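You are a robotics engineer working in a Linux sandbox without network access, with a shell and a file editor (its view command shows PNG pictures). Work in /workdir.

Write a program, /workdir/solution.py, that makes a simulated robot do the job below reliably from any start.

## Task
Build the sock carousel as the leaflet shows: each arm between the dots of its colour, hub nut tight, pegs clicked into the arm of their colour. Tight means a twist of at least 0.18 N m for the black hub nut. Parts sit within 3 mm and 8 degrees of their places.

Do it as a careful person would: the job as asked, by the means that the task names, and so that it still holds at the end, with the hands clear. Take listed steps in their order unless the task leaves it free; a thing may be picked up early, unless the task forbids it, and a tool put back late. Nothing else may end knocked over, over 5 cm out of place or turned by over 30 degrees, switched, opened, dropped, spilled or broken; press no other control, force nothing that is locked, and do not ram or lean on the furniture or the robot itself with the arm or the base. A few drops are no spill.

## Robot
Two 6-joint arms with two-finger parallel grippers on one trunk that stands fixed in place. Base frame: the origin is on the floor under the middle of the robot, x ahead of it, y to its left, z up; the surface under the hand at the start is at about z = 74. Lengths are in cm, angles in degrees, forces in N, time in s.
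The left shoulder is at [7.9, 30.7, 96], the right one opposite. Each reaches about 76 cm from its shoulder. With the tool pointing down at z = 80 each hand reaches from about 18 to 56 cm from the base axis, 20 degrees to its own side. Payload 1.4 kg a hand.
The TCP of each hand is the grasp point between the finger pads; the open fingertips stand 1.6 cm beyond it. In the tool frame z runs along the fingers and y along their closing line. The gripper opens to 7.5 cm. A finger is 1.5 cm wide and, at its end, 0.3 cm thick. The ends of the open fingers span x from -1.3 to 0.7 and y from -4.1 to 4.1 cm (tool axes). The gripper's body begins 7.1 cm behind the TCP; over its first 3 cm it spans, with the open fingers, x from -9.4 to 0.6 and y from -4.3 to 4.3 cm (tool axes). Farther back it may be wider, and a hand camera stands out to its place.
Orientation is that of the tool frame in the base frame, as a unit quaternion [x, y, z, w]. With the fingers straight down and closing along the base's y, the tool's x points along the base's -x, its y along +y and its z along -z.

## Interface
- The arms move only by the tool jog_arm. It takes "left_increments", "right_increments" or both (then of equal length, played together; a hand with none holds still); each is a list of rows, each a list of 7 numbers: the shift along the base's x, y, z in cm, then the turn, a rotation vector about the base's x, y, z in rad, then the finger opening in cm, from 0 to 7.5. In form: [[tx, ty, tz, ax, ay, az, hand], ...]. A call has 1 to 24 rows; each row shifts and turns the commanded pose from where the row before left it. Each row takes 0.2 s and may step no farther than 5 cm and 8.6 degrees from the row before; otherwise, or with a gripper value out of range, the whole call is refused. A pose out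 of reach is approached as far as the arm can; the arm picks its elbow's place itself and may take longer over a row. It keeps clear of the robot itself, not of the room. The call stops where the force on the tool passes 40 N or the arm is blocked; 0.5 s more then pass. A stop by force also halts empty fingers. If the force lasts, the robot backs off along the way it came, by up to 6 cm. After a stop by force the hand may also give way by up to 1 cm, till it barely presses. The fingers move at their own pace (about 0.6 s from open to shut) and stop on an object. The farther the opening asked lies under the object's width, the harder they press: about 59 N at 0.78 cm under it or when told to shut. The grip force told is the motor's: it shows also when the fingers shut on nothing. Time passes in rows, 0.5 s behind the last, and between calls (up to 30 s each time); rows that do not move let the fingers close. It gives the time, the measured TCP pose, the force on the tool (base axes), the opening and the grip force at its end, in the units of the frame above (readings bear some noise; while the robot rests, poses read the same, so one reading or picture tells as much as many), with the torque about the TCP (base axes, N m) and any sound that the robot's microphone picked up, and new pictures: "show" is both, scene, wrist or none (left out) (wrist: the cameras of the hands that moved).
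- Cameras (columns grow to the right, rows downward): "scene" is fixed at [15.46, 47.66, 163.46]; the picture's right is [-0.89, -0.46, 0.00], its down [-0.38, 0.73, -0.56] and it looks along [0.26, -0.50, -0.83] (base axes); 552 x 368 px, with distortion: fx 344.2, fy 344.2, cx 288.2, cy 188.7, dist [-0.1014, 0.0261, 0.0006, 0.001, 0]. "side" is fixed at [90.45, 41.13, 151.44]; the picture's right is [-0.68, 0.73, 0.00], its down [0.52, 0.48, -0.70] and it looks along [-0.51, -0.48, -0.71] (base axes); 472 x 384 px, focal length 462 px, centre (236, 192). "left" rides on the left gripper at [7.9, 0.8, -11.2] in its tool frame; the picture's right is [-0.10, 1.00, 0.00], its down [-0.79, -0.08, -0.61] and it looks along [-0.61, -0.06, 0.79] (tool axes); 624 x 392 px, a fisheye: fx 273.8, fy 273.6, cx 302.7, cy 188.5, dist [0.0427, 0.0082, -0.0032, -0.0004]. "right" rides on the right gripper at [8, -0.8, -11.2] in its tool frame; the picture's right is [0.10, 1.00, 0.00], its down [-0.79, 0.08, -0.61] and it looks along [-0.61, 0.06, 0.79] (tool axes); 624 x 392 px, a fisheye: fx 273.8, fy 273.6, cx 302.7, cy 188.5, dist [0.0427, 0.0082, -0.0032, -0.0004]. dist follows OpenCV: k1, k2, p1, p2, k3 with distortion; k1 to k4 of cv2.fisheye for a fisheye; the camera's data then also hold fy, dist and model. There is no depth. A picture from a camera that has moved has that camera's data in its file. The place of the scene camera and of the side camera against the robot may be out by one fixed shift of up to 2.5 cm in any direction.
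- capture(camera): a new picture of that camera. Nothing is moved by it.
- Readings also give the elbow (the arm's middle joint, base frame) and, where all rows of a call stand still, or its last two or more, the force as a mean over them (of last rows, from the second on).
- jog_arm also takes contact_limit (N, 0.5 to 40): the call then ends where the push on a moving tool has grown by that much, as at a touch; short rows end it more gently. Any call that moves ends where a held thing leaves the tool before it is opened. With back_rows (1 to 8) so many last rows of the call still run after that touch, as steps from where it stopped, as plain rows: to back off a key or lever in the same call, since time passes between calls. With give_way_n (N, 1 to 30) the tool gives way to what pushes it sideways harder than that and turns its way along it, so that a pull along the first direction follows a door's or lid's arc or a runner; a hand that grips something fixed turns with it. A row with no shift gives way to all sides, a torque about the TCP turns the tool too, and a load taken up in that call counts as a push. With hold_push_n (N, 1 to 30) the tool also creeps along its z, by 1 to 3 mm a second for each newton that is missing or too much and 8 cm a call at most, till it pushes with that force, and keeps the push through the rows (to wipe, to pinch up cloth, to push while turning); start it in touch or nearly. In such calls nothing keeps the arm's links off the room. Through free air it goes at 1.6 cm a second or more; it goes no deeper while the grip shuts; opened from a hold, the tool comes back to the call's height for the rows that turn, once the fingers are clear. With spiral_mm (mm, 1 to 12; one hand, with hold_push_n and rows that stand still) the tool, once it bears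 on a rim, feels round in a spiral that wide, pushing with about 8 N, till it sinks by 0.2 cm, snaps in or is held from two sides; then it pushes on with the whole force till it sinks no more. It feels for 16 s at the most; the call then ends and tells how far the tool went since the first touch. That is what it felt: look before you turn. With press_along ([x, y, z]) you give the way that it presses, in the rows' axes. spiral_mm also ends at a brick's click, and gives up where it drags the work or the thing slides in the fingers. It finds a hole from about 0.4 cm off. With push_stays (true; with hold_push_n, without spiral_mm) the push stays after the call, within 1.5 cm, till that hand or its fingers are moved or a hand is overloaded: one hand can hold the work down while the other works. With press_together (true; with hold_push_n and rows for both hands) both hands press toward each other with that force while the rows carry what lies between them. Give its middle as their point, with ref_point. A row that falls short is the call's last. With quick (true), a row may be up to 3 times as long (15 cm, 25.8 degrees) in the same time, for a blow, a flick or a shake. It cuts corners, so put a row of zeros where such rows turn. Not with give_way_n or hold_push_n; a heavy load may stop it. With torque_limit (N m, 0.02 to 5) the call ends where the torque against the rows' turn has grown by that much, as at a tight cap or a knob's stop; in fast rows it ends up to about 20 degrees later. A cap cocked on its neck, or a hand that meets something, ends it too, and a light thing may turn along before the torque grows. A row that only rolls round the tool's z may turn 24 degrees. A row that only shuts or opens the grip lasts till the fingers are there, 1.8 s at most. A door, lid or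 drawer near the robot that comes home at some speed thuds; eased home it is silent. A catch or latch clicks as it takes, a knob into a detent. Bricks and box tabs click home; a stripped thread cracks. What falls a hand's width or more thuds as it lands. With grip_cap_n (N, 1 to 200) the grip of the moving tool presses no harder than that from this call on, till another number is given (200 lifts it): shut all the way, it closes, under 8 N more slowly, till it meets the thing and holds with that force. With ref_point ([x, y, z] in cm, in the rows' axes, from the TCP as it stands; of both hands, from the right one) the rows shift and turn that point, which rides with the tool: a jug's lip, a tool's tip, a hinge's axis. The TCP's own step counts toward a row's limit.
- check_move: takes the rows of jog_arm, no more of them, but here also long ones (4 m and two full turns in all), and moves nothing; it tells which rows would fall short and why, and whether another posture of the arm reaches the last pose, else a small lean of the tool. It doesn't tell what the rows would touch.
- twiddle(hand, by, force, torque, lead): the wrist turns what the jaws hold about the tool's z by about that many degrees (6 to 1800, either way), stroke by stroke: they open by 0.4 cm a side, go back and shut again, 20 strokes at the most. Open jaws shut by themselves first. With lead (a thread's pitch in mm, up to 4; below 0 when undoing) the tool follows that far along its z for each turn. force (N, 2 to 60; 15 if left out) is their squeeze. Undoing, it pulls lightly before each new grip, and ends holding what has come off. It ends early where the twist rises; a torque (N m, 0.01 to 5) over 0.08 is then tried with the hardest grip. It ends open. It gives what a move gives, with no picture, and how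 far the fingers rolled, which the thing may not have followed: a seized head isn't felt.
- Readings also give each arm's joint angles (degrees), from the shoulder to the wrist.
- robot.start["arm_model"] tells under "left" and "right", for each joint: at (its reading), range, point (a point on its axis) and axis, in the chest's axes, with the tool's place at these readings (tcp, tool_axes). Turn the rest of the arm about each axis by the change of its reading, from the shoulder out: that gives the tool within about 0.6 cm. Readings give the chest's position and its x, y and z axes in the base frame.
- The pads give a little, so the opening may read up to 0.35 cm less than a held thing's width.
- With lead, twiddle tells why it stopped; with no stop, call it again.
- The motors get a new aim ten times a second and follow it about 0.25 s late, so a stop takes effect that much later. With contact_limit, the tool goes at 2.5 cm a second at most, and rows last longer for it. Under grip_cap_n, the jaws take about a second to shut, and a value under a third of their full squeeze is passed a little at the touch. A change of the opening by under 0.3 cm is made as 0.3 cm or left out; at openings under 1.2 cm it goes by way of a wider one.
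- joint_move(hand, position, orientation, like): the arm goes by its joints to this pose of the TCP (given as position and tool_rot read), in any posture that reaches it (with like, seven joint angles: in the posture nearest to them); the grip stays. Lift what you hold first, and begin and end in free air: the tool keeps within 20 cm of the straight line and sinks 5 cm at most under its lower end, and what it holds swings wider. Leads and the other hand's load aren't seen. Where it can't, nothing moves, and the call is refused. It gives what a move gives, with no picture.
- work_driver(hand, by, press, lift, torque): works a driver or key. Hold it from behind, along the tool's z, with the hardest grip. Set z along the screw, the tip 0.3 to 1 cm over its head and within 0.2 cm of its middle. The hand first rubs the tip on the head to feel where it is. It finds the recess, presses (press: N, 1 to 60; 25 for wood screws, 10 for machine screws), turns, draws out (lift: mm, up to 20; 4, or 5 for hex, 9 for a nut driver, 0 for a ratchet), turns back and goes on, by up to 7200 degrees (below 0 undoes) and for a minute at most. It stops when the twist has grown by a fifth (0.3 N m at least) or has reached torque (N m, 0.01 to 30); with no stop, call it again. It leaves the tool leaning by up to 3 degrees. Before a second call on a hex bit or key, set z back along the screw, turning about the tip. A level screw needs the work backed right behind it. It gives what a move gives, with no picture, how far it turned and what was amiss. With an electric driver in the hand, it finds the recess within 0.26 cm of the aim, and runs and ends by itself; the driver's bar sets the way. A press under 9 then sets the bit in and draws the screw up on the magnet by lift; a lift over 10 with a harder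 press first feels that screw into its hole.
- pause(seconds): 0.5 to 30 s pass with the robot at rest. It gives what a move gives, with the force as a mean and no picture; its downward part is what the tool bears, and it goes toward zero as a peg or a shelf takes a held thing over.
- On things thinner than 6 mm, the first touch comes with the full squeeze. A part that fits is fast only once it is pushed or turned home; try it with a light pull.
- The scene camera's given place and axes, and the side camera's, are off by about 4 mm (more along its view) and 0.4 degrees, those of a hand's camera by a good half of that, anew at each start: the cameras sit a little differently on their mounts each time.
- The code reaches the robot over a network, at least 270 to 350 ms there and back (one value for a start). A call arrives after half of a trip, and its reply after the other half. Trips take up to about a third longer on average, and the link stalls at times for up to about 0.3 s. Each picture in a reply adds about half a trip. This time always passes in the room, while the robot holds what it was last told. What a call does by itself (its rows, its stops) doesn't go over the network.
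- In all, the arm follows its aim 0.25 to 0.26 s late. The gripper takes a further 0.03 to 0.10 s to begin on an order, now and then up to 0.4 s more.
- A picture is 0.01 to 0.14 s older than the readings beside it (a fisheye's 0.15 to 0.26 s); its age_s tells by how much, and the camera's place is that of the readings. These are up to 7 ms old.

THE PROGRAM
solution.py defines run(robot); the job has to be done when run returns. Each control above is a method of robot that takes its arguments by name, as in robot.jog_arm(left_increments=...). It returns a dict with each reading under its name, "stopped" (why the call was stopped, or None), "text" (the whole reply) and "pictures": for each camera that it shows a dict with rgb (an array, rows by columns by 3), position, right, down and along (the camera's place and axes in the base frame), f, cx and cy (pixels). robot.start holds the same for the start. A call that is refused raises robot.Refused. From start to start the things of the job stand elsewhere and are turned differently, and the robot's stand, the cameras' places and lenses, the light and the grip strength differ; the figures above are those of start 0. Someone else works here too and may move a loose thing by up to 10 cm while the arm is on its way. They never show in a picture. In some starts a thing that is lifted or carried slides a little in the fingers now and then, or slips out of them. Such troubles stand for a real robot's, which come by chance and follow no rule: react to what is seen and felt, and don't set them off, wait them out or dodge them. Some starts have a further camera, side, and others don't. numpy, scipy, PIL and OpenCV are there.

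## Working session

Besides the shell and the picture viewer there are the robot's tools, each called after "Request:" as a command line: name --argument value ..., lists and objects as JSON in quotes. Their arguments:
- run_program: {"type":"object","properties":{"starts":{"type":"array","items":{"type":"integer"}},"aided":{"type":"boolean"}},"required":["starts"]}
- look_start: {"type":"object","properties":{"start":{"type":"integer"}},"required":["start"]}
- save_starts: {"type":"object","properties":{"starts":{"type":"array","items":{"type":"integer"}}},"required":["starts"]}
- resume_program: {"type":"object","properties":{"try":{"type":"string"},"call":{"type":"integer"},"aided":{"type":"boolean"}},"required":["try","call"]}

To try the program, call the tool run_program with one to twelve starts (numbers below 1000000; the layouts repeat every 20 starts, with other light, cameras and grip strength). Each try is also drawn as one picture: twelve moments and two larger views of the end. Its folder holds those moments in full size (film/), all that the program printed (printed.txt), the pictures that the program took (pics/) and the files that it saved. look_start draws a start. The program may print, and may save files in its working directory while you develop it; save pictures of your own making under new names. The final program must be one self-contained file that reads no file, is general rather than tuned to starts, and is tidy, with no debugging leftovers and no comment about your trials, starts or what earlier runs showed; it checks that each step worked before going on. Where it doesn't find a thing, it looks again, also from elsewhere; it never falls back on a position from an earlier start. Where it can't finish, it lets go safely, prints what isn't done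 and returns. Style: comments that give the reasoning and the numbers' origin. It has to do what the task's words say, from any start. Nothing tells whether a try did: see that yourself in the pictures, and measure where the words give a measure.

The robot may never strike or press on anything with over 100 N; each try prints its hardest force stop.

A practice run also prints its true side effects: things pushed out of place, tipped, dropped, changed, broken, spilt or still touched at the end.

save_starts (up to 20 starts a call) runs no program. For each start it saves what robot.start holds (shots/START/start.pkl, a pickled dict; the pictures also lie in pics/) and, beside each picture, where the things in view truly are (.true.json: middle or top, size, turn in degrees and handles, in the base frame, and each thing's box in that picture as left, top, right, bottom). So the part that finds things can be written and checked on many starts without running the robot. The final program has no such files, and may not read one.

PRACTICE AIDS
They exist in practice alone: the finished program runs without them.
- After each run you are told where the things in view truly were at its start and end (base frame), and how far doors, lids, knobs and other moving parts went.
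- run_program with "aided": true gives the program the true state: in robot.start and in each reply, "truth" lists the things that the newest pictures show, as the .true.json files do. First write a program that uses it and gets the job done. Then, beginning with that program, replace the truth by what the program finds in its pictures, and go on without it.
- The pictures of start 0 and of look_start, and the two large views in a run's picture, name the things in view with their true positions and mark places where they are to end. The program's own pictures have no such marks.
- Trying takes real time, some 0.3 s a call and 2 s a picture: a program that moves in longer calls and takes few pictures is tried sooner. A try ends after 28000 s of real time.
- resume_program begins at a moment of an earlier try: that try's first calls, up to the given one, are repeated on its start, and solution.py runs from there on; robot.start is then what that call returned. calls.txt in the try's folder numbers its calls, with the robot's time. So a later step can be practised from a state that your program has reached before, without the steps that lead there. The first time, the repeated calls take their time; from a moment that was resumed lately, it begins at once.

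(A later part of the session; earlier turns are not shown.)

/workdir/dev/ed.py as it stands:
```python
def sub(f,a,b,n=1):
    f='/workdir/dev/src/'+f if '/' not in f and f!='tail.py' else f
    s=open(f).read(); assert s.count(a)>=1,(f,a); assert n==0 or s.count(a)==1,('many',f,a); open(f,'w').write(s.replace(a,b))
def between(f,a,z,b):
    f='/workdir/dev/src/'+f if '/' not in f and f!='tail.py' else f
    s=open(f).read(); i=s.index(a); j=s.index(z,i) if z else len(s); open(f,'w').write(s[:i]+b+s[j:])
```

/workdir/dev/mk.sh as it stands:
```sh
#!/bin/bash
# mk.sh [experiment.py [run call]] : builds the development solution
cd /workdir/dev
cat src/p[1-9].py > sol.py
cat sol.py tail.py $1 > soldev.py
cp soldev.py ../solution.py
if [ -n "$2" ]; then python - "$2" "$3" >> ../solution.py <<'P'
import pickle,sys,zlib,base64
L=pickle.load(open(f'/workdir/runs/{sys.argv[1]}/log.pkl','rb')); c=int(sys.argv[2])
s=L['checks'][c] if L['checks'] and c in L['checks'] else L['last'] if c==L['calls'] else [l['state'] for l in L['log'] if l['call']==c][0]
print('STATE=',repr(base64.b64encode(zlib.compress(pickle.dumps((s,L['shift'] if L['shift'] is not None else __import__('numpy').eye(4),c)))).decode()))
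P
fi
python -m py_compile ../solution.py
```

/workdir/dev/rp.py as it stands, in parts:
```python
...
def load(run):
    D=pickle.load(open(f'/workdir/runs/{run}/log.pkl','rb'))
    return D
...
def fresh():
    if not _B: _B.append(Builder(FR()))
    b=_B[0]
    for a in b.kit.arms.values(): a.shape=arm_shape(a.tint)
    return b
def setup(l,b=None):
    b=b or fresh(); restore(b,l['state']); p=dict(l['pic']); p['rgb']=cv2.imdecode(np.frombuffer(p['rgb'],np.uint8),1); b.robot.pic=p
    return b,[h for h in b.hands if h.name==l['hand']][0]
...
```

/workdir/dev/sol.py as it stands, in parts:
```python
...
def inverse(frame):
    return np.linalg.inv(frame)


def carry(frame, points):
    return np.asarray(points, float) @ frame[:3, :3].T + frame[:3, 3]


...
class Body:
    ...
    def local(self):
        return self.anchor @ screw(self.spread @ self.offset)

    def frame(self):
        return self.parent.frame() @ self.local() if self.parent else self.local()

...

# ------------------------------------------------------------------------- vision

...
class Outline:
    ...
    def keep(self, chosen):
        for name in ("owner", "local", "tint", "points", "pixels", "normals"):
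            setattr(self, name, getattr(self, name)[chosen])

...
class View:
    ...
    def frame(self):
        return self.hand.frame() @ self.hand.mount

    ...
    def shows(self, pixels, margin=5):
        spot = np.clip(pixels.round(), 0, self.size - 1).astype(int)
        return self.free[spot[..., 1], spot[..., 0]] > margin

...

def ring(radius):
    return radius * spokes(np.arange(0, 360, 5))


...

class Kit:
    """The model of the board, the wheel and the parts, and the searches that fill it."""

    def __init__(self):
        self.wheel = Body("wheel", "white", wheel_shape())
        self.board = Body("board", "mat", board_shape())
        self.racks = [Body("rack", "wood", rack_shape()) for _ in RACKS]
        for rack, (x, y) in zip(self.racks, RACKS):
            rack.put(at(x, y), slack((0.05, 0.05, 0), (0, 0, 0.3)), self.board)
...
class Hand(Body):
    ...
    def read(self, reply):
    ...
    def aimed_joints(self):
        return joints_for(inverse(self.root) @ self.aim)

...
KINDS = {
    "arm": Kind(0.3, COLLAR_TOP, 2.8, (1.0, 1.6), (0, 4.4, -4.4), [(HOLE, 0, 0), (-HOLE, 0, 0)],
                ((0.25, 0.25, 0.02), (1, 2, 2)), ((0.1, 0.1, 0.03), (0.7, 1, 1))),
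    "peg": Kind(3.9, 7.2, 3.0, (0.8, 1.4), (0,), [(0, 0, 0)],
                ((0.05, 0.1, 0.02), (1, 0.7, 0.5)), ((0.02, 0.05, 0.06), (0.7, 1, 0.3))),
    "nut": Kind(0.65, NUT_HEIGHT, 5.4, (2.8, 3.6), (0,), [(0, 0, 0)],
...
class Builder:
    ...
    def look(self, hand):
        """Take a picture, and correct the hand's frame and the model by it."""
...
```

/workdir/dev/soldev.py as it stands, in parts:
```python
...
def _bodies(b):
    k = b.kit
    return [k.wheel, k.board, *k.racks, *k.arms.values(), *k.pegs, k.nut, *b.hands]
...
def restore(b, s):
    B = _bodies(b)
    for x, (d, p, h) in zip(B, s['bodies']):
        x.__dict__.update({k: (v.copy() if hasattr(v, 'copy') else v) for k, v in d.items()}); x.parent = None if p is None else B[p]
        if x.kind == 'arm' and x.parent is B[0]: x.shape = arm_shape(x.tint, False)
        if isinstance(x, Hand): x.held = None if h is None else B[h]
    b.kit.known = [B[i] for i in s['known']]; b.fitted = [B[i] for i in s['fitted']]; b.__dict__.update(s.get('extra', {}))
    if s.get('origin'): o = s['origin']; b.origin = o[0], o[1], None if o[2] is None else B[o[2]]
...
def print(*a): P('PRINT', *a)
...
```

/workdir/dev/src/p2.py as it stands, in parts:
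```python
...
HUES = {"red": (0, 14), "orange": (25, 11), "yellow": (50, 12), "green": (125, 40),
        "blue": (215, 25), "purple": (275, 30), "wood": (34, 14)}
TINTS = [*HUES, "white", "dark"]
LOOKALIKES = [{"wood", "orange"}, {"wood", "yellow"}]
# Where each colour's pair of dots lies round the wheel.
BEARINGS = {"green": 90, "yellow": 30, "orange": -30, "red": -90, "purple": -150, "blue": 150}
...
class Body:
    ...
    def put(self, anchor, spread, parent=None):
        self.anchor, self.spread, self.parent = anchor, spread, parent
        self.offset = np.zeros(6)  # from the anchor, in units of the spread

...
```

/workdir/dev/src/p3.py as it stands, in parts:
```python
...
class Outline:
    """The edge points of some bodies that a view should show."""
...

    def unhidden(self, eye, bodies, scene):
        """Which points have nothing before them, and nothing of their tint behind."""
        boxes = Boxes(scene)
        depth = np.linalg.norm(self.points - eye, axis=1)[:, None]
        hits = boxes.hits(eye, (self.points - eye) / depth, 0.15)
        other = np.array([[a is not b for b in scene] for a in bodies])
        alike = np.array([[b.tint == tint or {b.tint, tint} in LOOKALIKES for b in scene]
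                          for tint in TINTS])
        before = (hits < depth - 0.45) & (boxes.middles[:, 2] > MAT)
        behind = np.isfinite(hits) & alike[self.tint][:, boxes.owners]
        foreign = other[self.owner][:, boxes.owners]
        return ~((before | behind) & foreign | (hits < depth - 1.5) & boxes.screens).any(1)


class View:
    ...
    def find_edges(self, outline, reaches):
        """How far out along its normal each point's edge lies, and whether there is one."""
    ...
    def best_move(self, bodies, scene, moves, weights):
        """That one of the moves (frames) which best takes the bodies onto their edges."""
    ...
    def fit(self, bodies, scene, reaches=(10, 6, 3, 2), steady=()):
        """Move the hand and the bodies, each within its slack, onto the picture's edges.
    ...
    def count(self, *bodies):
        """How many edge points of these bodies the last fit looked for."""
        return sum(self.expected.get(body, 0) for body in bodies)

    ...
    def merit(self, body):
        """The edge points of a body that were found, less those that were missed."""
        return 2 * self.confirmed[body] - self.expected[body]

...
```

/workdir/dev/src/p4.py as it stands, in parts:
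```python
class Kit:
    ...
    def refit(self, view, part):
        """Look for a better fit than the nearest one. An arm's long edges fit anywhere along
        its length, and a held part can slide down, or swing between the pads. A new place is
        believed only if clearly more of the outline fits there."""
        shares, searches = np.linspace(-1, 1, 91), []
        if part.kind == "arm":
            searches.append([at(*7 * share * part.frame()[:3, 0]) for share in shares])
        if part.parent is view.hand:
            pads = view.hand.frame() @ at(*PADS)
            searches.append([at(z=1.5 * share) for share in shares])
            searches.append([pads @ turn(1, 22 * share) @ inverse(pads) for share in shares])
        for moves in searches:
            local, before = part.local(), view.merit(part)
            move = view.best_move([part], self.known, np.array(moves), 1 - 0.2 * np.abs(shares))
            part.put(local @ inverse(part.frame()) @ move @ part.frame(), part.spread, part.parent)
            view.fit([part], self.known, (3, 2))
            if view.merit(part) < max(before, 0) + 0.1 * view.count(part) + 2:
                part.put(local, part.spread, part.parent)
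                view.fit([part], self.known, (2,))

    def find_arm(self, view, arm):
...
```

View /tmp/a.png

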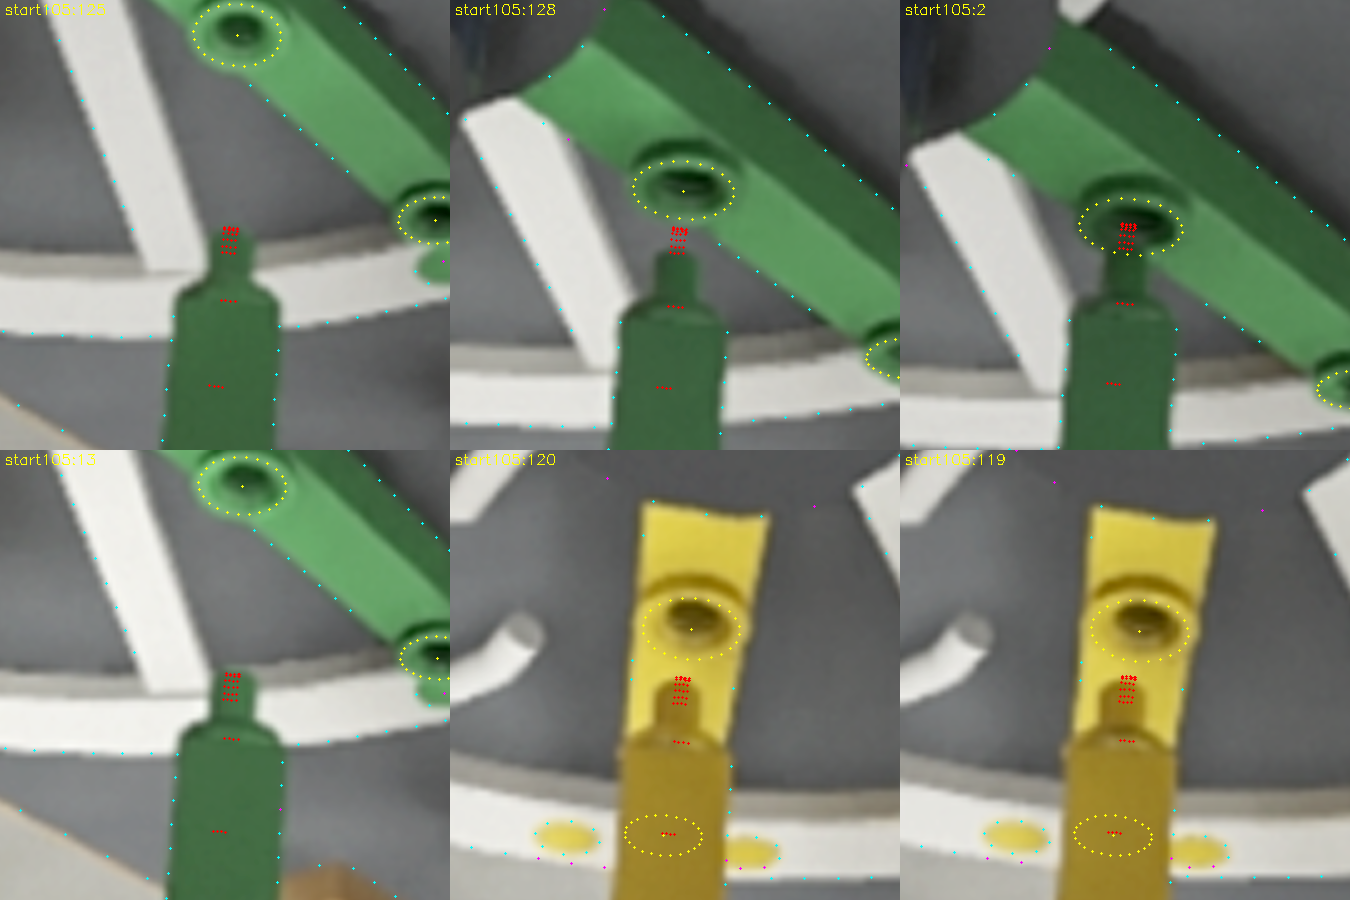

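```bash
cd /workdir/dev; cat > d1.py <<'E'
from rp import *
import sys,re
# drift of held parts in hand (tip position in tool frame) from the first look on; aim residual; wheel moves per step
for run in sorted(glob.glob('/workdir/runs/%s_*'%sys.argv[1])):
    run=run.split('/')[-1]; D=load(run); b=fresh(); out=[]; cur=None; res=[]
    for l in D['log']:
        restore(b,l['state']); h=[h for h in b.hands if h.name==l['hand']][0]
        r=h.aimed_joints()-h.lag-h.joints
        if not h.held and l['where'][-2] in('fit_peg','lies_within'): res.append(np.abs(r).max())
        if h.held and h.held.parent is h and h.held.kind=='peg':
            p=h.held.local()[:3,3]
            if cur is None or cur[0] is not h.held: cur=[h.held,p,p,l['n']]; out.append(cur)
            cur[2]=p
    print(run,' '.join('%d:%.2f,%.2f'%(c[3],*(c[2]-c[1])[[0,2]]) for c in out),'| res max %.1f med %.1f'%(max(res),np.median(res)))
    W=[]
    for c,s in sorted(D['checks'].items()):
        restore(b,s); W.append(b.kit.wheel.frame()[:2,3])
    restore(b,D['last']); W.append(b.kit.wheel.frame()[:2,3])
    print('    wheel dx',' '.join('%.1f'%x for x in np.diff(np.array(W)[:,0])))
E
python d1.py 028
```

```text
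028_start100 111:0.07,-0.04 118:-0.00,-0.06 125:0.00,0.01 134:0.15,0.00 142:0.00,0.01 149:-0.03,-0.04 156:0.16,-0.06 163:0.00,-0.00 169:0.05,0.01 176:-0.01,0.00 183:-0.00,0.01 190:0.01,-0.02 | res max 1.5 med 1.1
    wheel dx 0.0 -0.1 -0.0 0.0 -0.0 0.0 0.1 -0.0 -0.1 -0.1 0.2 0.2 -0.0 0.1 -0.0 0.0 0.2 0.1 -0.0 -0.1 0.1 -0.0
028_start101 98:0.03,0.01 105:0.01,0.00 112:0.00,0.01 119:-0.01,0.02 127:0.04,0.01 135:-0.05,0.00 142:0.02,0.00 148:0.01,0.02 155:0.09,-0.04 162:0.04,0.00 169:0.01,-0.02 176:0.08,-0.12 | res max 7.9 med 0.9
    wheel dx 0.0 -0.1 0.0 0.0 -0.0 0.1 -0.1 -0.7 0.2 0.3 0.3 0.1 -0.1 0.0 0.0 -0.0 0.0 0.0 0.1 -0.0
028_start102 117:0.13,0.15 125:0.04,-0.01 133:0.04,-0.01 141:0.02,0.01 148:0.02,0.02 154:0.04,-0.08 161:0.02,0.01 168:0.03,-0.02 175:-0.04,0.03 182:0.01,-0.01 189:0.10,-0.01 197:0.02,0.08 | res max 2.0 med 0.9
    wheel dx -0.1 0.1 -0.1 0.1 -0.1 0.5 0.1 1.5 0.3 0.4 0.2 0.1 0.1 0.0 0.1 0.1 0.1 0.0 -0.1 -0.0
028_start103 101:0.03,-0.01 108:0.04,-0.00 115:0.03,0.01 123:-0.00,0.00 129:-0.05,-0.16 137:-0.02,0.03 146:0.05,0.05 154:-0.00,0.02 161:0.01,-0.04 169:0.01,0.00 176:-0.05,-0.02 184:0.01,0.02 | res max 1.7 med 0.9
    wheel dx -0.0 -0.0 -0.0 0.1 0.0 -0.1 -0.0 -0.7 -0.0 0.0 0.0 -0.0 0.0 -0.0 0.0 0.0 0.0 0.0 -0.0 -0.0
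028_start104 99:0.05,0.01 106:-0.01,-0.00 114:-0.11,0.01 121:0.02,-0.02 128:-0.04,-0.02 136:-0.05,0.02 143:0.00,0.02 150:0.07,-0.20 157:-0.02,0.01 164:-0.01,0.04 171:-0.06,0.01 178:-0.01,0.02 | res max 1.7 med 0.7
    wheel dx -0.0 -0.0 0.1 0.0 -0.1 -0.0 -0.0 -0.6 0.0 0.0 -0.0 0.0 0.0 -0.0 -0.0 0.1 -0.1 0.0 0.0 0.0
028_start105 117:0.06,0.04 125:0.46,-0.34 141:0.17,0.18 149:-0.01,0.02 157:0.06,-0.02 166:0.07,0.02 | res max 2.6 med 1.0
    wheel dx 0.1 -0.1 -0.0 0.0 -0.0 0.0 0.1 -0.1 0.8 0.4 0.1 0.2 0.1 0.5 0.2 0.3 0.2
028_start106 105:0.04,-0.01 112:-0.01,0.03 119:0.02,0.03 127:-0.02,0.03 135:-0.01,0.02 143:-0.04,0.00 151:0.05,0.01 158:0.05,0.06 165:-0.00,0.01 172:-0.00,0.00 179:-0.06,0.05 186:-0.06,-0.03 | res max 1.3 med 0.8
    wheel dx -0.0 0.0 -0.0 0.1 0.0 -0.0 -0.1 0.0 -0.3 -0.0 0.1 0.0 0.0 -0.0 0.0 -0.1 0.0 0.0 -0.0 -0.0 -0.0
028_start107 95:-0.04,0.05 103:-0.06,0.04 110:0.00,0.01 118:0.06,0.01 126:-0.08,-0.00 134:-0.01,-0.00 141:0.04,-0.02 149:0.05,-0.01 157:0.05,0.05 165:0.01,-0.10 173:0.01,0.01 182:0.03,0.02 | res max 2.2 med 0.8
    wheel dx -0.0 -0.1 -0.0 0.0 0.1 -0.1 -0.0 -0.2 0.2 0.3 0.1 -0.0 0.1 -0.0 0.3 0.1 0.1 0.0 0.0 0.0
028_start108 116:0.01,0.03 123:0.04,-0.07 132:0.02,-0.03 139:0.06,0.00 147:0.01,0.01 154:0.01,-0.02 161:0.03,-0.07 169:0.02,-0.02 176:0.01,0.01 182:-0.01,0.01 189:0.05,0.04 196:0.02,-0.01 | res max 1.5 med 0.9
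    wheel dx -0.1 0.1 -0.1 0.5 0.1 0.3 0.1 1.6 0.5 0.3 0.0 0.2 0.1 0.0 0.1 0.2 0.1 0.1 -0.0 -0.0
028_start109 99:0.01,-0.01 107:0.02,0.01 115:0.05,0.01 122:0.05,-0.00 130:-0.06,0.00 138:-0.04,-0.01 144:0.05,-0.01 151:0.04,0.02 158:0.00,0.01 166:0.00,0.04 172:-0.03,-0.30 180:-0.06,-0.02 | res max 3.8 med 1.2
    wheel dx -0.0 0.0 0.0 0.0 -0.1 -0.0 -0.1 -0.5 0.0 0.0 -0.0 0.1 -0.0 -0.0 0.1 0.1 -0.0 -0.0 -0.0 -0.0
028_start110 117:0.05,-0.01 124:0.03,-0.03 132:0.04,-0.01 139:0.01,-0.02 145:0.05,0.02 153:0.02,-0.12 160:-0.06,0.03 167:-0.02,-0.00 174:0.04,0.04 181:0.00,0.05 188:0.03,0.02 195:0.05,-0.05 | res max 1.3 med 0.7
    wheel dx -0.0 -0.0 0.1 0.0 -0.1 0.6 0.0 0.8 0.1 0.3 0.1 0.0 0.1 0.0 0.3 0.2 0.1 0.0 -0.0 -0.0
028_start111 108:0.02,0.06 115:-0.02,-0.04 123:-0.01,0.02 130:0.05,-0.00 138:0.04,-0.00 145:-0.00,0.01 153:0.00,-0.01 161:0.03,0.11 168:0.13,-0.02 175:-0.00,-0.04 183:-0.00,0.02 190:0.03,0.00 | res max 3.4 med 0.9
    wheel dx -0.0 0.1 -0.1 0.1 -0.0 0.5 0.1 0.4 -0.0 0.1 0.1 0.1 0.0 -0.0 0.1 0.1 0.3 0.0 -0.1 0.0
```

```bash
cd /workdir/dev; cat ed.py; cp sol.py sol_028.py; python - <<'E'
from ed import *
between('src/p3.py','        # A held arm\'s far hole and a held peg','    def keep(self, chosen):','''        # A held arm's far hole and a held peg's top show in the narrow gap between the fingers.
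        held = np.array([body is view.hand.held for body in bodies])[self.owner]
        margin = np.where(held & (mark | (np.abs(self.normals[:, 1]) > 0.9)), 1, 5)
        self.shaded = held & np.array([body.kind == "peg" for body in bodies])[self.owner]
        self.tint[self.shaded & (self.local[:, 2] > BLACKENED)] = DARK
        self.keep((outline | mark) & near & view.shows(self.pixels, margin))
        # A held peg is in the gripper's shade, so it stands out darker against its own arm.
        hidden, blending = self.obstacles(eye, bodies, scene)
        self.tint[self.shaded & blending] = DARK
        self.keep(~hidden & (self.shaded | ~blending))

''')
E
grep -n "SHADED\|def keep" -A3 src/p3.py | head -40
```

```text
def sub(f,a,b,n=1):
    f='/workdir/dev/src/'+f if '/' not in f and f!='tail.py' else f
    s=open(f).read(); assert s.count(a)>=1,(f,a); assert n==0 or s.count(a)==1,('many',f,a); open(f,'w').write(s.replace(a,b))
def between(f,a,z,b):
    f='/workdir/dev/src/'+f if '/' not in f and f!='tail.py' else f
    s=open(f).read(); i=s.index(a); j=s.index(z,i) if z else len(s); open(f,'w').write(s[:i]+b+s[j:])
10:SHADED = 6.3  # from this height up, a held peg is black in the gripper's shadow
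11-EDGE_ERROR = 0.6  # px; generous, since neighbouring edge points err alike
12-
13-
--
54:    def keep(self, chosen):
55-        for name in ("owner", "local", "tint", "points", "pixels", "normals"):
56-            setattr(self, name, getattr(self, name)[chosen])
57-
```

```bash
cd /workdir/dev; python - <<'E'
from ed import *
sub('p3.py',"SHADED = 6.3  # from this height up, a held peg is black in the gripper's shadow","BLACKENED = 6.3  # from this height up, a held peg is black in the gripper's shadow")
sub('p3.py','''("owner", "local", "tint", "points", "pixels", "normals")''','''("owner", "local", "tint", "shaded", "points", "pixels", "normals")''')
sub('p3.py','''    def unhidden(self, eye, bodies, scene):
        """Which points have nothing before them, and nothing of their tint behind."""''','''    def obstacles(self, eye, bodies, scene):
        """Which points have something before them, and which something of their tint behind."""''')
sub('p3.py','''        return ~((before | behind) & foreign | (hits < depth - 1.5) & boxes.screens).any(1)''','''        screened = (hits < depth - 1.5) & boxes.screens
        return (before & foreign | screened).any(1), (behind & foreign).any(1)''')
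sub('p2.py','''TINTS = [*HUES, "white", "dark"]
''','''TINTS = [*HUES, "white", "dark"]
DARK = TINTS.index("dark")
''')
sub('p4.py','''            local, before = part.local(), view.merit(part)
            move = view.best_move([part], self.known, np.array(moves), 1 - 0.2 * np.abs(shares))
            part.put(local @ inverse(part.frame()) @ move @ part.frame(), part.spread, part.parent)
            view.fit([part], self.known, (3, 2))
            if view.merit(part) < max(before, 0) + 0.1 * view.count(part) + 2:
                part.put(local, part.spread, part.parent)
                view.fit([part], self.known, (2,))
''','''            anchor, before = part.anchor, view.merit(part)
            offset, frame = part.offset, part.frame()
            move = view.best_move([part], self.known, np.array(moves), 1 - 0.2 * np.abs(shares))
            part.put(part.local() @ inverse(frame) @ move @ frame, part.spread, part.parent)
            view.fit([part], self.known, (3, 2))
            if view.merit(part) < max(before, 0) + 0.1 * view.count(part) + 2:
                # Keeping the old anchor stops small errors from adding up, look after look.
                part.anchor, part.offset = anchor, offset
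                view.fit([part], self.known, (2,))
''')
E
./mk.sh; cat > d2.py <<'E'
from rp import *
import sys
# sequential replay of each carry with the present code; prints in-hand mark positions
kind=sys.argv[2] if len(sys.argv)>2 else 'peg'
for run in sorted(glob.glob('/workdir/runs/%s*'%sys.argv[1])):
    run=run.split('/')[-1]; D=load(run); cur=None; print('==',run)
    for l in D['log']:
        b,h=setup(l); p=h.held
        if not(p and p.parent is h and p.kind==kind):
            if cur: 
                A=np.array(cur['P']); d=A-A[0]
                print(cur['n'],cur['p'],'first',np.round(A[0]-cur['a0'],2),'last-first',np.round(d[-1],2),'old',np.round(cur['old']-A[-1],2),' '.join(cur['T']), '***' if np.abs(d[-1]).max()>.1 else '')
            cur=None; continue
        mk=KINDS[kind].marks[0]
        if cur is None: cur=dict(n=l['n'],p=str(p),P=[],T=[],a0=carry(p.local(),mk))
        else: p.anchor,p.offset=cur['st']
        a=p.anchor; old=carry(l['state']['bodies'][_bodies(b).index(p)][0]['anchor'],mk)
        try: v=b.look(h)
        except Trouble: continue
        cur['st']=p.anchor,p.offset; cur['P'].append(carry(p.local(),mk)); cur['old']=old
        o=Outline(v,[p],b.kit.known); s=''
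        if len(o.points) and kind=='peg':
            off,f=v.find_edges(o,np.full(len(o.points),3)); t=o.local[:,2]<.3; u=o.local[:,2]>7
            s='%s%d/%d(%.1f) u%d'%('D' if (o.tint[t]==DARK).any() else 't',(f&t).sum(),t.sum(),off[f&t].mean() if (f&t).any() else 0,(f&u).sum())
        cur['T'].append('[%d/%d %s%s]'%(v.confirmed[p],v.expected[p],s,' R' if a is not p.anchor else ''))
E
python d2.py 028_start105; python d2.py 028_start109
```

```text
== 028_start105
== 028_start109Traceback (most recent call last):
  File "/workdir/dev/d2.py", line 17, in <module>
    a=p.anchor; old=carry(l['state']['bodies'][_bodies(b).index(p)][0]['anchor'],mk)
                                               ^^^^^^^
NameError: name '_bodies' is not defined
Traceback (most recent call last):
  File "/workdir/dev/d2.py", line 17, in <module>
    a=p.anchor; old=carry(l['state']['bodies'][_bodies(b).index(p)][0]['anchor'],mk)
                                               ^^^^^^^
NameError: name '_bodies' is not defined
```

```bash
cd /workdir/dev; sed -i 's/^from rp import \*/from rp import *; from rp import _bodies/' d2.py; (python d2.py 028_start105 > /tmp/o1 &  python d2.py 028_start109 > /tmp/o2; wait); cat /tmp/o1 /tmp/o2
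```

```text
== 028_start105
117 yellow peg first [-0.01 -0.01  0.03] last-first [ 0.03 -0.03  0.01] old [0.04 0.05 0.01] [20/24 D4/4(-0.0) u4] [18/24 D4/4(0.0) u4] [18/24 D4/4(-0.0) u4] [17/24 D4/4(-0.0) u4] 
125 green peg first [ 0.09 -0.01 -0.12] last-first [-0.    0.02  0.08] old [ 0.36 -0.04 -0.3 ] [21/22 t4/4(0.3) u4] [22/22 t4/4(0.3) u4 R] [22/22 D4/4(-0.2) u4] [21/22 t4/4(-0.1) u4] [16/22 D3/4(4.2) u4] [14/22 D0/4(0.0) u4] [21/22 D4/4(-0.1) u4] [21/22 t4/4(-0.0) u4] [10/10 t0/0(0.0) u4] [11/11 t0/0(0.0) u4] [4/4 t0/0(0.0) u4] 
141 orange peg first [ 0.14 -0.08  0.11] last-first [ 0.02 -0.02  0.06] old [ 0.   -0.02  0.01] [19/20 t4/4(0.1) u4] [19/21 D4/4(-0.1) u4 R] [19/21 D4/4(-0.2) u4] 
149 red peg first [ 0.04 -0.07  0.02] last-first [-0.04 -0.    0.03] old [-0.01  0.03 -0.03] [19/20 t4/4(0.1) u4] [20/20 t4/4(-0.0) u4] [20/20 D4/4(-0.1) u4] 
157 purple peg first [ 0.01 -0.05  0.  ] last-first [ 0.84  0.02 -0.41] old [-0.79 -0.02  0.38] [18/18 t4/4(-0.0) u4] [16/18 t4/4(0.1) u4] [18/19 D4/4(0.1) u4 R] [18/19 D4/4(0.2) u4] ***
166 blue peg first [ 0.06 -0.07  0.1 ] last-first [ 0.52  0.03 -0.06] old [-0.51 -0.01 -0.02] [14/16 D4/4(0.1) u4] [13/16 D4/4(0.1) u4] [15/19 D4/4(0.3) u4 R] ***
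== 028_start109
99 orange peg first [ 0.01 -0.04  0.01] last-first [ 1.05  0.07 -0.61] old [-1.04 -0.06  0.6 ] [15/18 D3/4(3.0) u4] [12/18 D2/4(2.3) u4] [18/20 D4/4(0.1) u4 R] [18/20 D4/4(0.0) u4 R] ***
107 red peg first [ 0.01 -0.03  0.  ] last-first [ 0.88  0.07 -0.26] old [-0.88 -0.05  0.27] [17/17 t4/4(0.0) u4] [15/17 D4/4(0.0) u4] [16/19 D4/4(0.0) u4 R] [17/20 D4/4(0.2) u4 R] ***
115 yellow peg first [0.05 0.11 0.01] last-first [ 0.08 -0.    1.4 ] old [-0.08  0.   -1.4 ] [11/15 t4/4(0.1) u0] [15/24 D4/4(0.3) u0 R] [15/23 t0/0(0.0) u0] ***
122 purple peg first [0.04 0.07 0.01] last-first [-0.01 -0.01 -0.05] old [0.02 0.01 0.04] [14/14 t4/4(0.0) u4] [7/14 D0/4(0.0) u4] [9/14 D0/4(0.0) u4] 
130 blue peg first [-0.06  0.08  0.01] last-first [ 0.53 -0.04  0.1 ] old [-0.53  0.05 -0.11] [15/15 t4/4(-0.1) u4] [10/15 D0/4(0.0) u4] [11/15 D4/4(0.2) u4 R] [13/16 D4/4(0.6) u4 R] ***
138 green peg first [-0.04  0.07 -0.  ] last-first [ 0.04 -0.    0.02] old [-0.04 -0.   -0.02] [14/15 t4/4(-0.0) u4] [10/15 D0/4(0.0) u4] 
144 yellow peg first [ 0.04 -0.   -0.03] last-first [-0.02  0.01  0.03] old [ 0.02 -0.01  0.  ] [16/16 t4/4(0.0) u4] [16/16 D4/4(0.0) u4] [16/16 D4/4(0.0) u4] 
151 purple peg first [ 0.04 -0.03  0.01] last-first [0.53 0.01 0.01] old [-0.53 -0.01 -0.  ] [13/14 t4/4(0.2) u4] [10/14 D4/4(0.4) u4] [12/15 D4/4(0.1) u4 R] ***
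158 blue peg first [ 0.03 -0.05  0.01] last-first [-0.05  0.01  0.02] old [ 0.02 -0.   -0.02] [11/14 D4/4(0.0) u2] [10/14 D0/4(0.0) u4] [6/14 D0/4(0.0) u0] [8/14 D0/4(0.0) u2] 
166 green peg first [-0.   -0.07  0.04] last-first [0.49 0.03 0.04] old [-0.49 -0.04 -0.04] [13/14 t4/4(0.0) u4] [9/14 D4/4(-0.2) u4] [10/15 D4/4(0.3) u4 R] ***
172 red peg first [-0.02  0.1   0.  ] last-first [ 0.04 -0.08 -0.03] old [-0.05  0.07 -0.28] [14/15 t0/0(0.0) u4] [2/15 t0/0(0.0) u4] [0/15 t0/0(0.0) u4] 
180 orange peg first [-0.02  0.07 -0.07] last-first [ 0.54 -0.04  0.21] old [-0.59  0.04 -0.16] [13/14 t4/4(-0.1) u4] [12/15 D4/4(0.3) u4 R] [12/15 D4/4(0.2) u4 R] ***
```

```bash
cd /workdir/dev; python - <<'E'
from ed import *
s=open('sol_028.py').read()
i=s.index('# ------------------------------------------------------------------------- vision'); j=s.index('def ring(radius)')
open('src/p3.py','w').write(s[i:j])
sub('p2.py','DARK = TINTS.index("dark")\n','')
E
./mk.sh; diff sol.py sol_028.py; sed -i "s/'D' if (o.tint\[t\]==DARK).any() else 't'/'t'/" d2.py; (python d2.py 028_start10[0-5] > /tmp/o1 &  (python d2.py 028_start10[6-9]; python d2.py 028_start11) > /tmp/o2; wait); cat /tmp/o1 /tmp/o2 | grep "==\|\*\*\*\| R\]"
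```

```text
658a659,668
> def ring(radius):
>     return radius * spokes(np.arange(0, 360, 5))
> 
> 
> def border(length, width):
>     corners = rectangle(length, width)
>     return np.vstack([np.linspace(a, b, math.ceil(np.linalg.norm(b - a) / 0.3), endpoint=False)
>                       for a, b in zip(corners, np.roll(corners, -1, 0))])
> 
> 
792,793c802
<             anchor, before = part.anchor, view.merit(part)
<             offset, frame = part.offset, part.frame()
---
>             local, before = part.local(), view.merit(part)
795c804
<             part.put(part.local() @ inverse(frame) @ move @ frame, part.spread, part.parent)
---
>             part.put(local @ inverse(part.frame()) @ move @ part.frame(), part.spread, part.parent)
798,799c807
<                 # Keeping the old anchor stops small errors from adding up, look after look.
<                 part.anchor, part.offset = anchor, offset
---
>                 part.put(local, part.spread, part.parent)
== 028_start100
134 purple peg first [0.15 0.02 0.01] last-first [-0.08 -0.01 -0.01] old [ 0.08 -0.02 -0.01] [12/12 t2/2(0.4) u4 R] [9/10 t0/0(0.0) u4] [8/8 t0/0(0.0) u4] 
== 028_start101
98 orange peg first [0.03 0.01 0.  ] last-first [-0.   -0.01  0.01] old [ 0.    0.02 -0.  ] [15/15 t0/0(0.0) u4 R] [19/19 t4/4(0.0) u4] [13/15 t0/0(0.0) u4] 
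155 green peg first [ 0.07  0.01 -0.05] last-first [-0.08 -0.01  0.08] old [ 0.1   0.02 -0.08] [20/22 t4/4(0.1) u4] [6/6 t0/0(0.0) u4 R] [12/15 t0/0(0.0) u4] 
== 028_start102
117 yellow peg first [ 0.09 -0.    0.11] last-first [0.   0.   0.02] old [ 0.03 -0.    0.01] [16/17 t0/0(0.0) u4 R] [12/14 t0/0(0.0) u4 R] [11/12 t0/0(0.0) u4] 
== 028_start103
129 blue peg first [-0.14 -0.01 -0.03] last-first [ 0.24 -0.02 -0.06] old [-0.17  0.   -0.07] [21/21 t4/4(-0.5) u4] [12/12 t0/0(0.0) u4 R] [11/11 t0/0(0.0) u4] ***
161 red peg first [-0.01  0.03 -0.02] last-first [ 0.03 -0.03 -0.  ] old [-0.01  0.   -0.02] [20/21 t4/4(-0.0) u4] [11/12 t0/0(0.0) u4] [10/10 t0/0(0.0) u4 R] 
== 028_start104
150 purple peg first [-0.   -0.03  0.01] last-first [ 0.02  0.   -0.05] old [ 0.04 -0.01 -0.13] [10/10 t0/0(0.0) u4] [9/9 t0/0(0.0) u4 R] [9/10 t0/0(0.0) u4 R] 
== 028_start105
125 green peg first [ 0.09 -0.01 -0.12] last-first [-0.    0.02  0.08] old [ 0.36 -0.04 -0.3 ] [21/22 t4/4(0.3) u4] [22/22 t4/4(0.3) u4 R] [18/18 t0/0(0.0) u4] [20/21 t4/4(-0.1) u4] [16/18 t0/0(0.0) u4] [9/12 t0/0(0.0) u4] [17/18 t0/0(0.0) u4] [21/22 t4/4(-0.0) u4] [10/10 t0/0(0.0) u4] [11/11 t0/0(0.0) u4] [4/4 t0/0(0.0) u4] 
141 orange peg first [ 0.14 -0.08  0.11] last-first [-0.04 -0.04  0.1 ] old [ 0.06 -0.   -0.02] [17/18 t4/4(0.1) u4] [11/13 t0/0(0.0) u4 R] [11/12 t0/0(0.0) u4] 
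== 028_start106
135 purple peg first [-0.02  0.04  0.03] last-first [ 0.01 -0.01 -0.4 ] old [-0.    0.02  0.38] [11/11 t0/0(0.0) u4] [6/10 t0/0(0.0) u1] [7/10 t0/0(0.0) u3 R] ***
== 028_start107
141 orange peg first [ 0.03 -0.09 -0.  ] last-first [-0.   -0.01  0.  ] old [ 0.    0.01 -0.01] [19/20 t4/4(0.0) u4] [17/17 t1/1(-0.0) u4] [16/16 t0/0(0.0) u4 R] [16/16 t0/0(0.0) u4] 
157 yellow peg first [0.04 0.14 0.04] last-first [-0.01 -0.04  0.01] old [ 0.02  0.02 -0.  ] [17/17 t4/4(0.1) u4] [12/12 t0/0(0.0) u4] [9/9 t0/0(0.0) u4 R] 
== 028_start108
116 yellow peg first [ 0.13  0.03 -0.06] last-first [-0.11  0.    0.06] old [ 0.01 -0.01  0.02] [20/20 t4/4(0.3) u4] [20/20 t4/4(0.0) u4] [15/16 t0/0(0.0) u4] ***
== 028_start109
158 blue peg first [-0.02 -0.04 -0.6 ] last-first [-0.01 -0.01  0.59] old [0.04 0.   0.01] [8/8 t0/0(0.0) u4 R] [10/10 t0/0(0.0) u4 R] [6/10 t0/0(0.0) u0] [8/10 t0/0(0.0) u2] ***
172 red peg first [-0.02  0.1   0.  ] last-first [ 0.04 -0.04 -0.29] old [-0.05  0.03 -0.01] [14/14 t0/0(0.0) u4] [5/5 t0/0(0.0) u4 R] [4/4 t0/0(0.0) u4] ***
== 028_start110
== 028_start111
115 green peg first [-0.1   0.05  0.02] last-first [ 0.04 -0.   -0.14] old [ 0.04 -0.01  0.09] [19/19 t4/4(-0.2) u4] [16/16 t1/1(-0.0) u4] [15/15 t0/0(0.0) u4] ***
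130 red peg first [ 0.07 -0.04 -0.11] last-first [-0.05 -0.    0.13] old [ 0.03  0.02 -0.02] [19/19 t4/4(0.1) u4] [20/20 t4/4(0.0) u4] [16/16 t0/0(0.0) u4] ***
```

```bash
cd /workdir/dev; python - <<'E'
s=open('sol_028.py').read()
i=s.index('def ring(radius)'); j=s.index('class Kit')
t=open('src/p3.py').read()
print(open('src/p4.py').read()[:60])
open('src/p3.py','w').write(t+s[i:j])
E
./mk.sh; diff sol.py sol_028.py | head -30; python hv2.py 028_start109:172 028_start109:173 028_start109:158 028_start109:160 028_start106:136 028_start103:130
```

```text
class Kit:
    """The model of the board, the wheel and the 
802,803c802
<             anchor, before = part.anchor, view.merit(part)
<             offset, frame = part.offset, part.frame()
---
>             local, before = part.local(), view.merit(part)
805c804
<             part.put(part.local() @ inverse(frame) @ move @ frame, part.spread, part.parent)
---
>             part.put(local @ inverse(part.frame()) @ move @ part.frame(), part.spread, part.parent)
808,809c807
<                 # Keeping the old anchor stops small errors from adding up, look after look.
<                 part.anchor, part.offset = anchor, offset
---
>                 part.put(local, part.spread, part.parent)
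028_start109:172 14 14 1.1
028_start109:173 5 5 1.1
028_start109:158 8 8 1.1
028_start109:160 6 10 1.1
028_start106:136 6 10 1.1
028_start103:130 11 13 1.09
```

View /tmp/a.png

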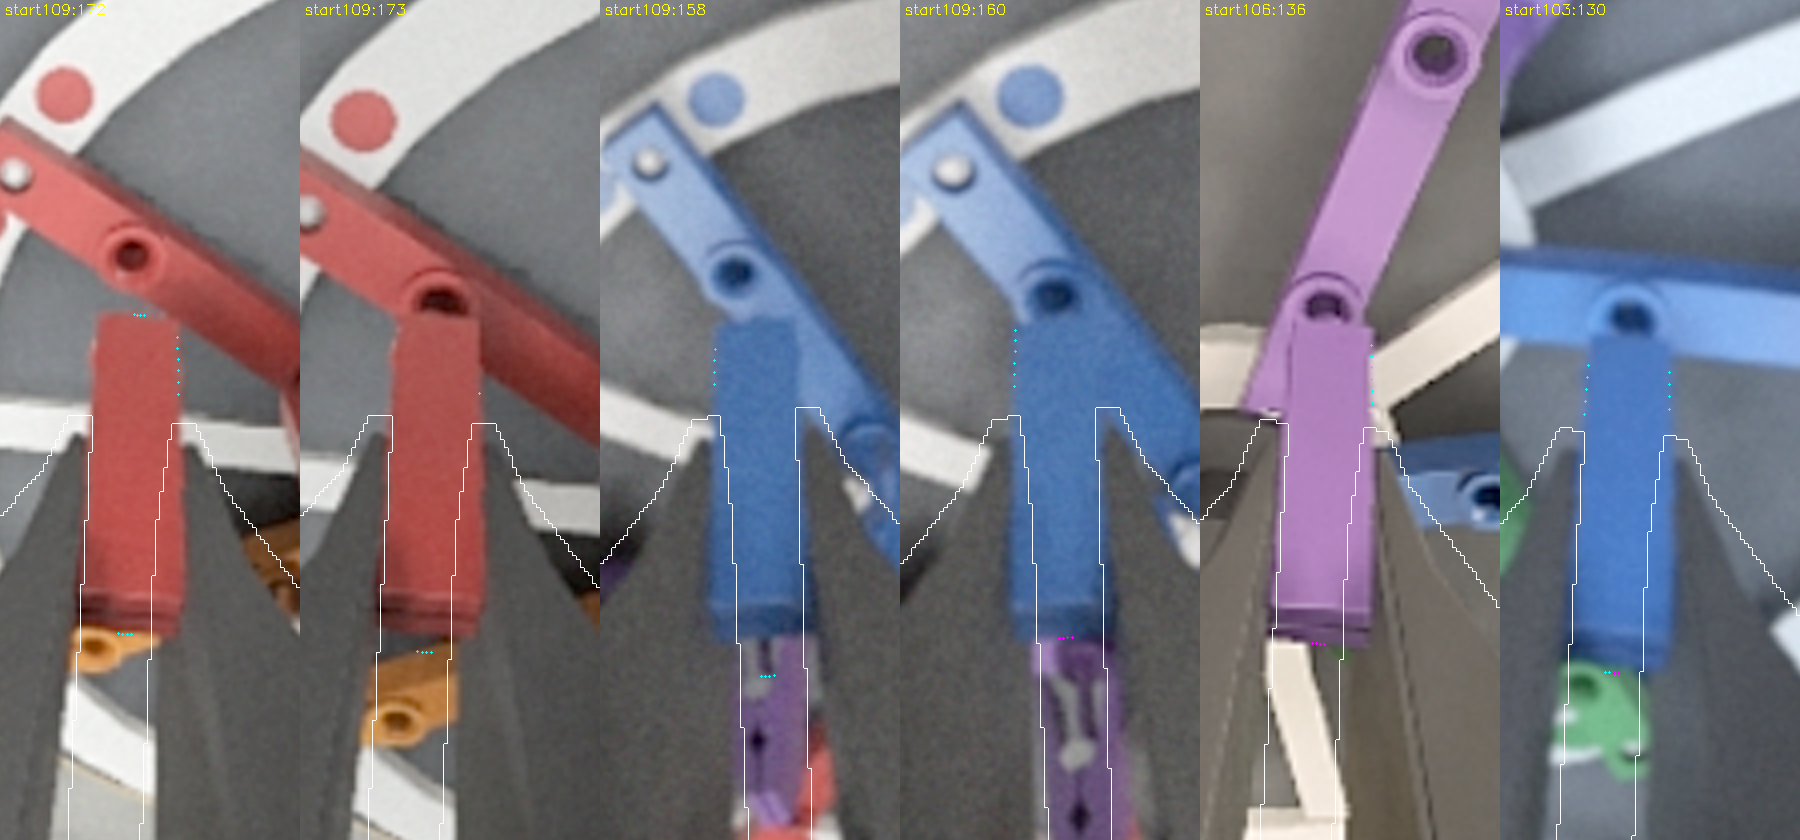

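```bash
cd /workdir/dev; (python d2.py 027 > /tmp/o1 &  (python d2.py 028 arm; python d2.py 027 arm) > /tmp/o2; wait); cat /tmp/o1 /tmp/o2 | grep "==\|\*\*\*" | cut -c1-230
```

```text
== 027_start0
== 027_start10
== 027_start11
131 purple peg first [0.01 0.01 0.  ] last-first [0.05 0.01 0.19] old [-0.   -0.02 -0.04] [10/12 t0/0(0.0) u4] [13/13 t0/0(0.0) u4 R] [14/14 t0/0(0.0) u4] ***
== 027_start12
== 027_start14
110 yellow peg first [-0.07  0.03 -0.02] last-first [-0.03 -0.02 -1.23] old [0.02 0.02 1.23] [11/15 t4/4(-0.0) u0] [8/9 t0/0(0.0) u4 R] [7/7 t0/0(0.0) u4 R] ***
159 red peg first [-0.01  0.07 -0.08] last-first [-0.01 -0.01  0.13] old [ 0.01  0.02 -0.12] [14/14 t4/4(0.0) u4] [8/8 t0/0(0.0) u4] ***
== 027_start15
126 purple peg first [-0.04  0.05  0.07] last-first [ 0.1  -0.02 -0.12] old [-0.09  0.02  0.11] [9/10 t0/0(0.0) u4] [7/9 t0/0(0.0) u4] [8/10 t0/0(0.0) u4 R] ***
== 027_start16
== 027_start17
== 027_start18
== 027_start19
141 blue peg first [-0.15  0.03  0.03] last-first [ 0.13 -0.01  0.01] old [-0.14  0.03 -0.01] [14/14 t4/4(-0.3) u4] [9/9 t0/0(0.0) u4] [10/10 t0/0(0.0) u4] ***
149 purple peg first [ 0.11 -0.02  0.2 ] last-first [0.19 0.02 0.12] old [-0.2  -0.01 -0.08] [21/22 t4/4(-0.2) u4 R] [21/22 t4/4(-0.1) u4] [18/19 t0/0(0.0) u4 R] ***
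== 027_start5
== 027_start8
177 red peg first [0.16 0.01 0.02] last-first [-0.13 -0.    0.04] old [-0.01 -0.   -0.  ] [22/23 t4/4(0.9) u4] [22/22 t4/4(-0.0) u4] [18/18 t0/0(0.0) u4] ***
== 028_start100
== 028_start101
== 028_start102
52 yellow arm first [ 0.03  0.01 -0.01] last-first [ 0.12 -0.01  0.08] old [-0.07 -0.01 -0.16] [36/44 ] [35/41 ] [34/36 ] [15/19 ] [11/13 ] ***
== 028_start103
== 028_start104
== 028_start105
== 028_start106
== 028_start107
== 028_start108
37 orange arm first [ 0.02  0.01 -0.03] last-first [-0.01 -0.   -0.1 ] old [0.02 0.   0.09] [46/49 ] [46/48 ] [43/44 ] [33/34 ] [16/18 ] ***
== 028_start109
== 028_start110
53 yellow arm first [0.04 0.01 0.  ] last-first [ 0.14 -0.03  0.09] old [-0.12  0.01 -0.06] [43/49 ] [43/45 ] [37/40 ] [20/23 ] [12/13 ] ***
== 028_start111
== 027_start0
== 027_start10
== 027_start11
== 027_start12
== 027_start14
== 027_start15
== 027_start16
== 027_start17
== 027_start18
== 027_start19
== 027_start5
56 yellow arm first [ 0.01 -0.02  0.01] last-first [0.18 0.04 0.09] old [-0.11 -0.06 -0.06] [44/50 ] [41/45 ] [39/43 ] [21/23 ] [7/13 ] ***
== 027_start8
```

```bash
cd /workdir/dev; python hv2.py 027_start19:148 027_start19:149 027_start19:150 027_start19:151 027_start11:131 027_start11:132;  grep -n "look14[6-9]\|look15[0-2]" ../runs/027_start19/log.txt | cut -c1-260
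```

```text
027_start19:148 4 4 1.12
027_start19:149 21 22 1.12
027_start19:150 21 22 1.12
027_start19:151 18 19 1.09
027_start11:131 10 12 1.12
027_start11:132 13 13 1.11
498:[ 567 1296.5]   look146 l sup 0.93 corr [-0.09 -0.37  0.09 -0.08 -0.07 -0.24] wheel [49.08 -6.75] -5.8 20/33 purple peg 41/41 off [-0.02 -0.    0.    0.01 -0.29  1.28] 
500:[ 569 1300.9]   look147 l sup 0.96 corr [-0.01  0.02  0.   -0.06 -0.12 -0.18] wheel [49.08 -6.75] -5.8 18/25 purple peg 39/39 off [-0.02  0.    0.    0.05 -0.32  1.38] 
503:[ 572 1306.7]   look148 l sup 0.96 corr [-0.02 -0.03  0.03  0.18 -0.03  0.09] wheel [49.08 -6.75] -5.8 11/13 purple peg 4/4 off [0. 0. 0. 0. 0. 0.] 
506:[ 576 1316.9]   look149 l sup 0.92 corr [ 0.81  0.44 -0.3   0.32 -0.41  0.48] wheel [49.13 -6.74] -5.9 83/96 purple peg 22/22 off [ 0.03  0.   -0.01  0.09 -0.4   0.08] 
508:[ 578 1321.3]   look150 l sup 0.92 corr [-0.28 -0.29  0.04  0.04  0.01 -0.37] wheel [49.12 -6.75] -5.7 78/87 purple peg 21/22 off [ 0.    0.    0.    0.01 -0.01  0.03]  foot [ 0.28 -0.12  1.58]
510:[ 580 1325.8]   look151 l sup 0.92 corr [ 0.05  0.04  0.04 -0.03 -0.04 -0.02] wheel [49.13 -6.73] -5.8 72/81 purple peg 18/19 off [-0.    0.   -0.    0.04  0.03  0.03]  foot [-0.06  0.02  0.37]
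515:[ 590 1341.8]   look152 l sup 0.92 corr [ 0.04  0.17 -0.31  0.22  0.1   0.37] wheel [49.17 -6.76] -5.3 80/92 purple peg 33/40 off [0.01 0.01 0.   0.1  0.85 1.23] 
```

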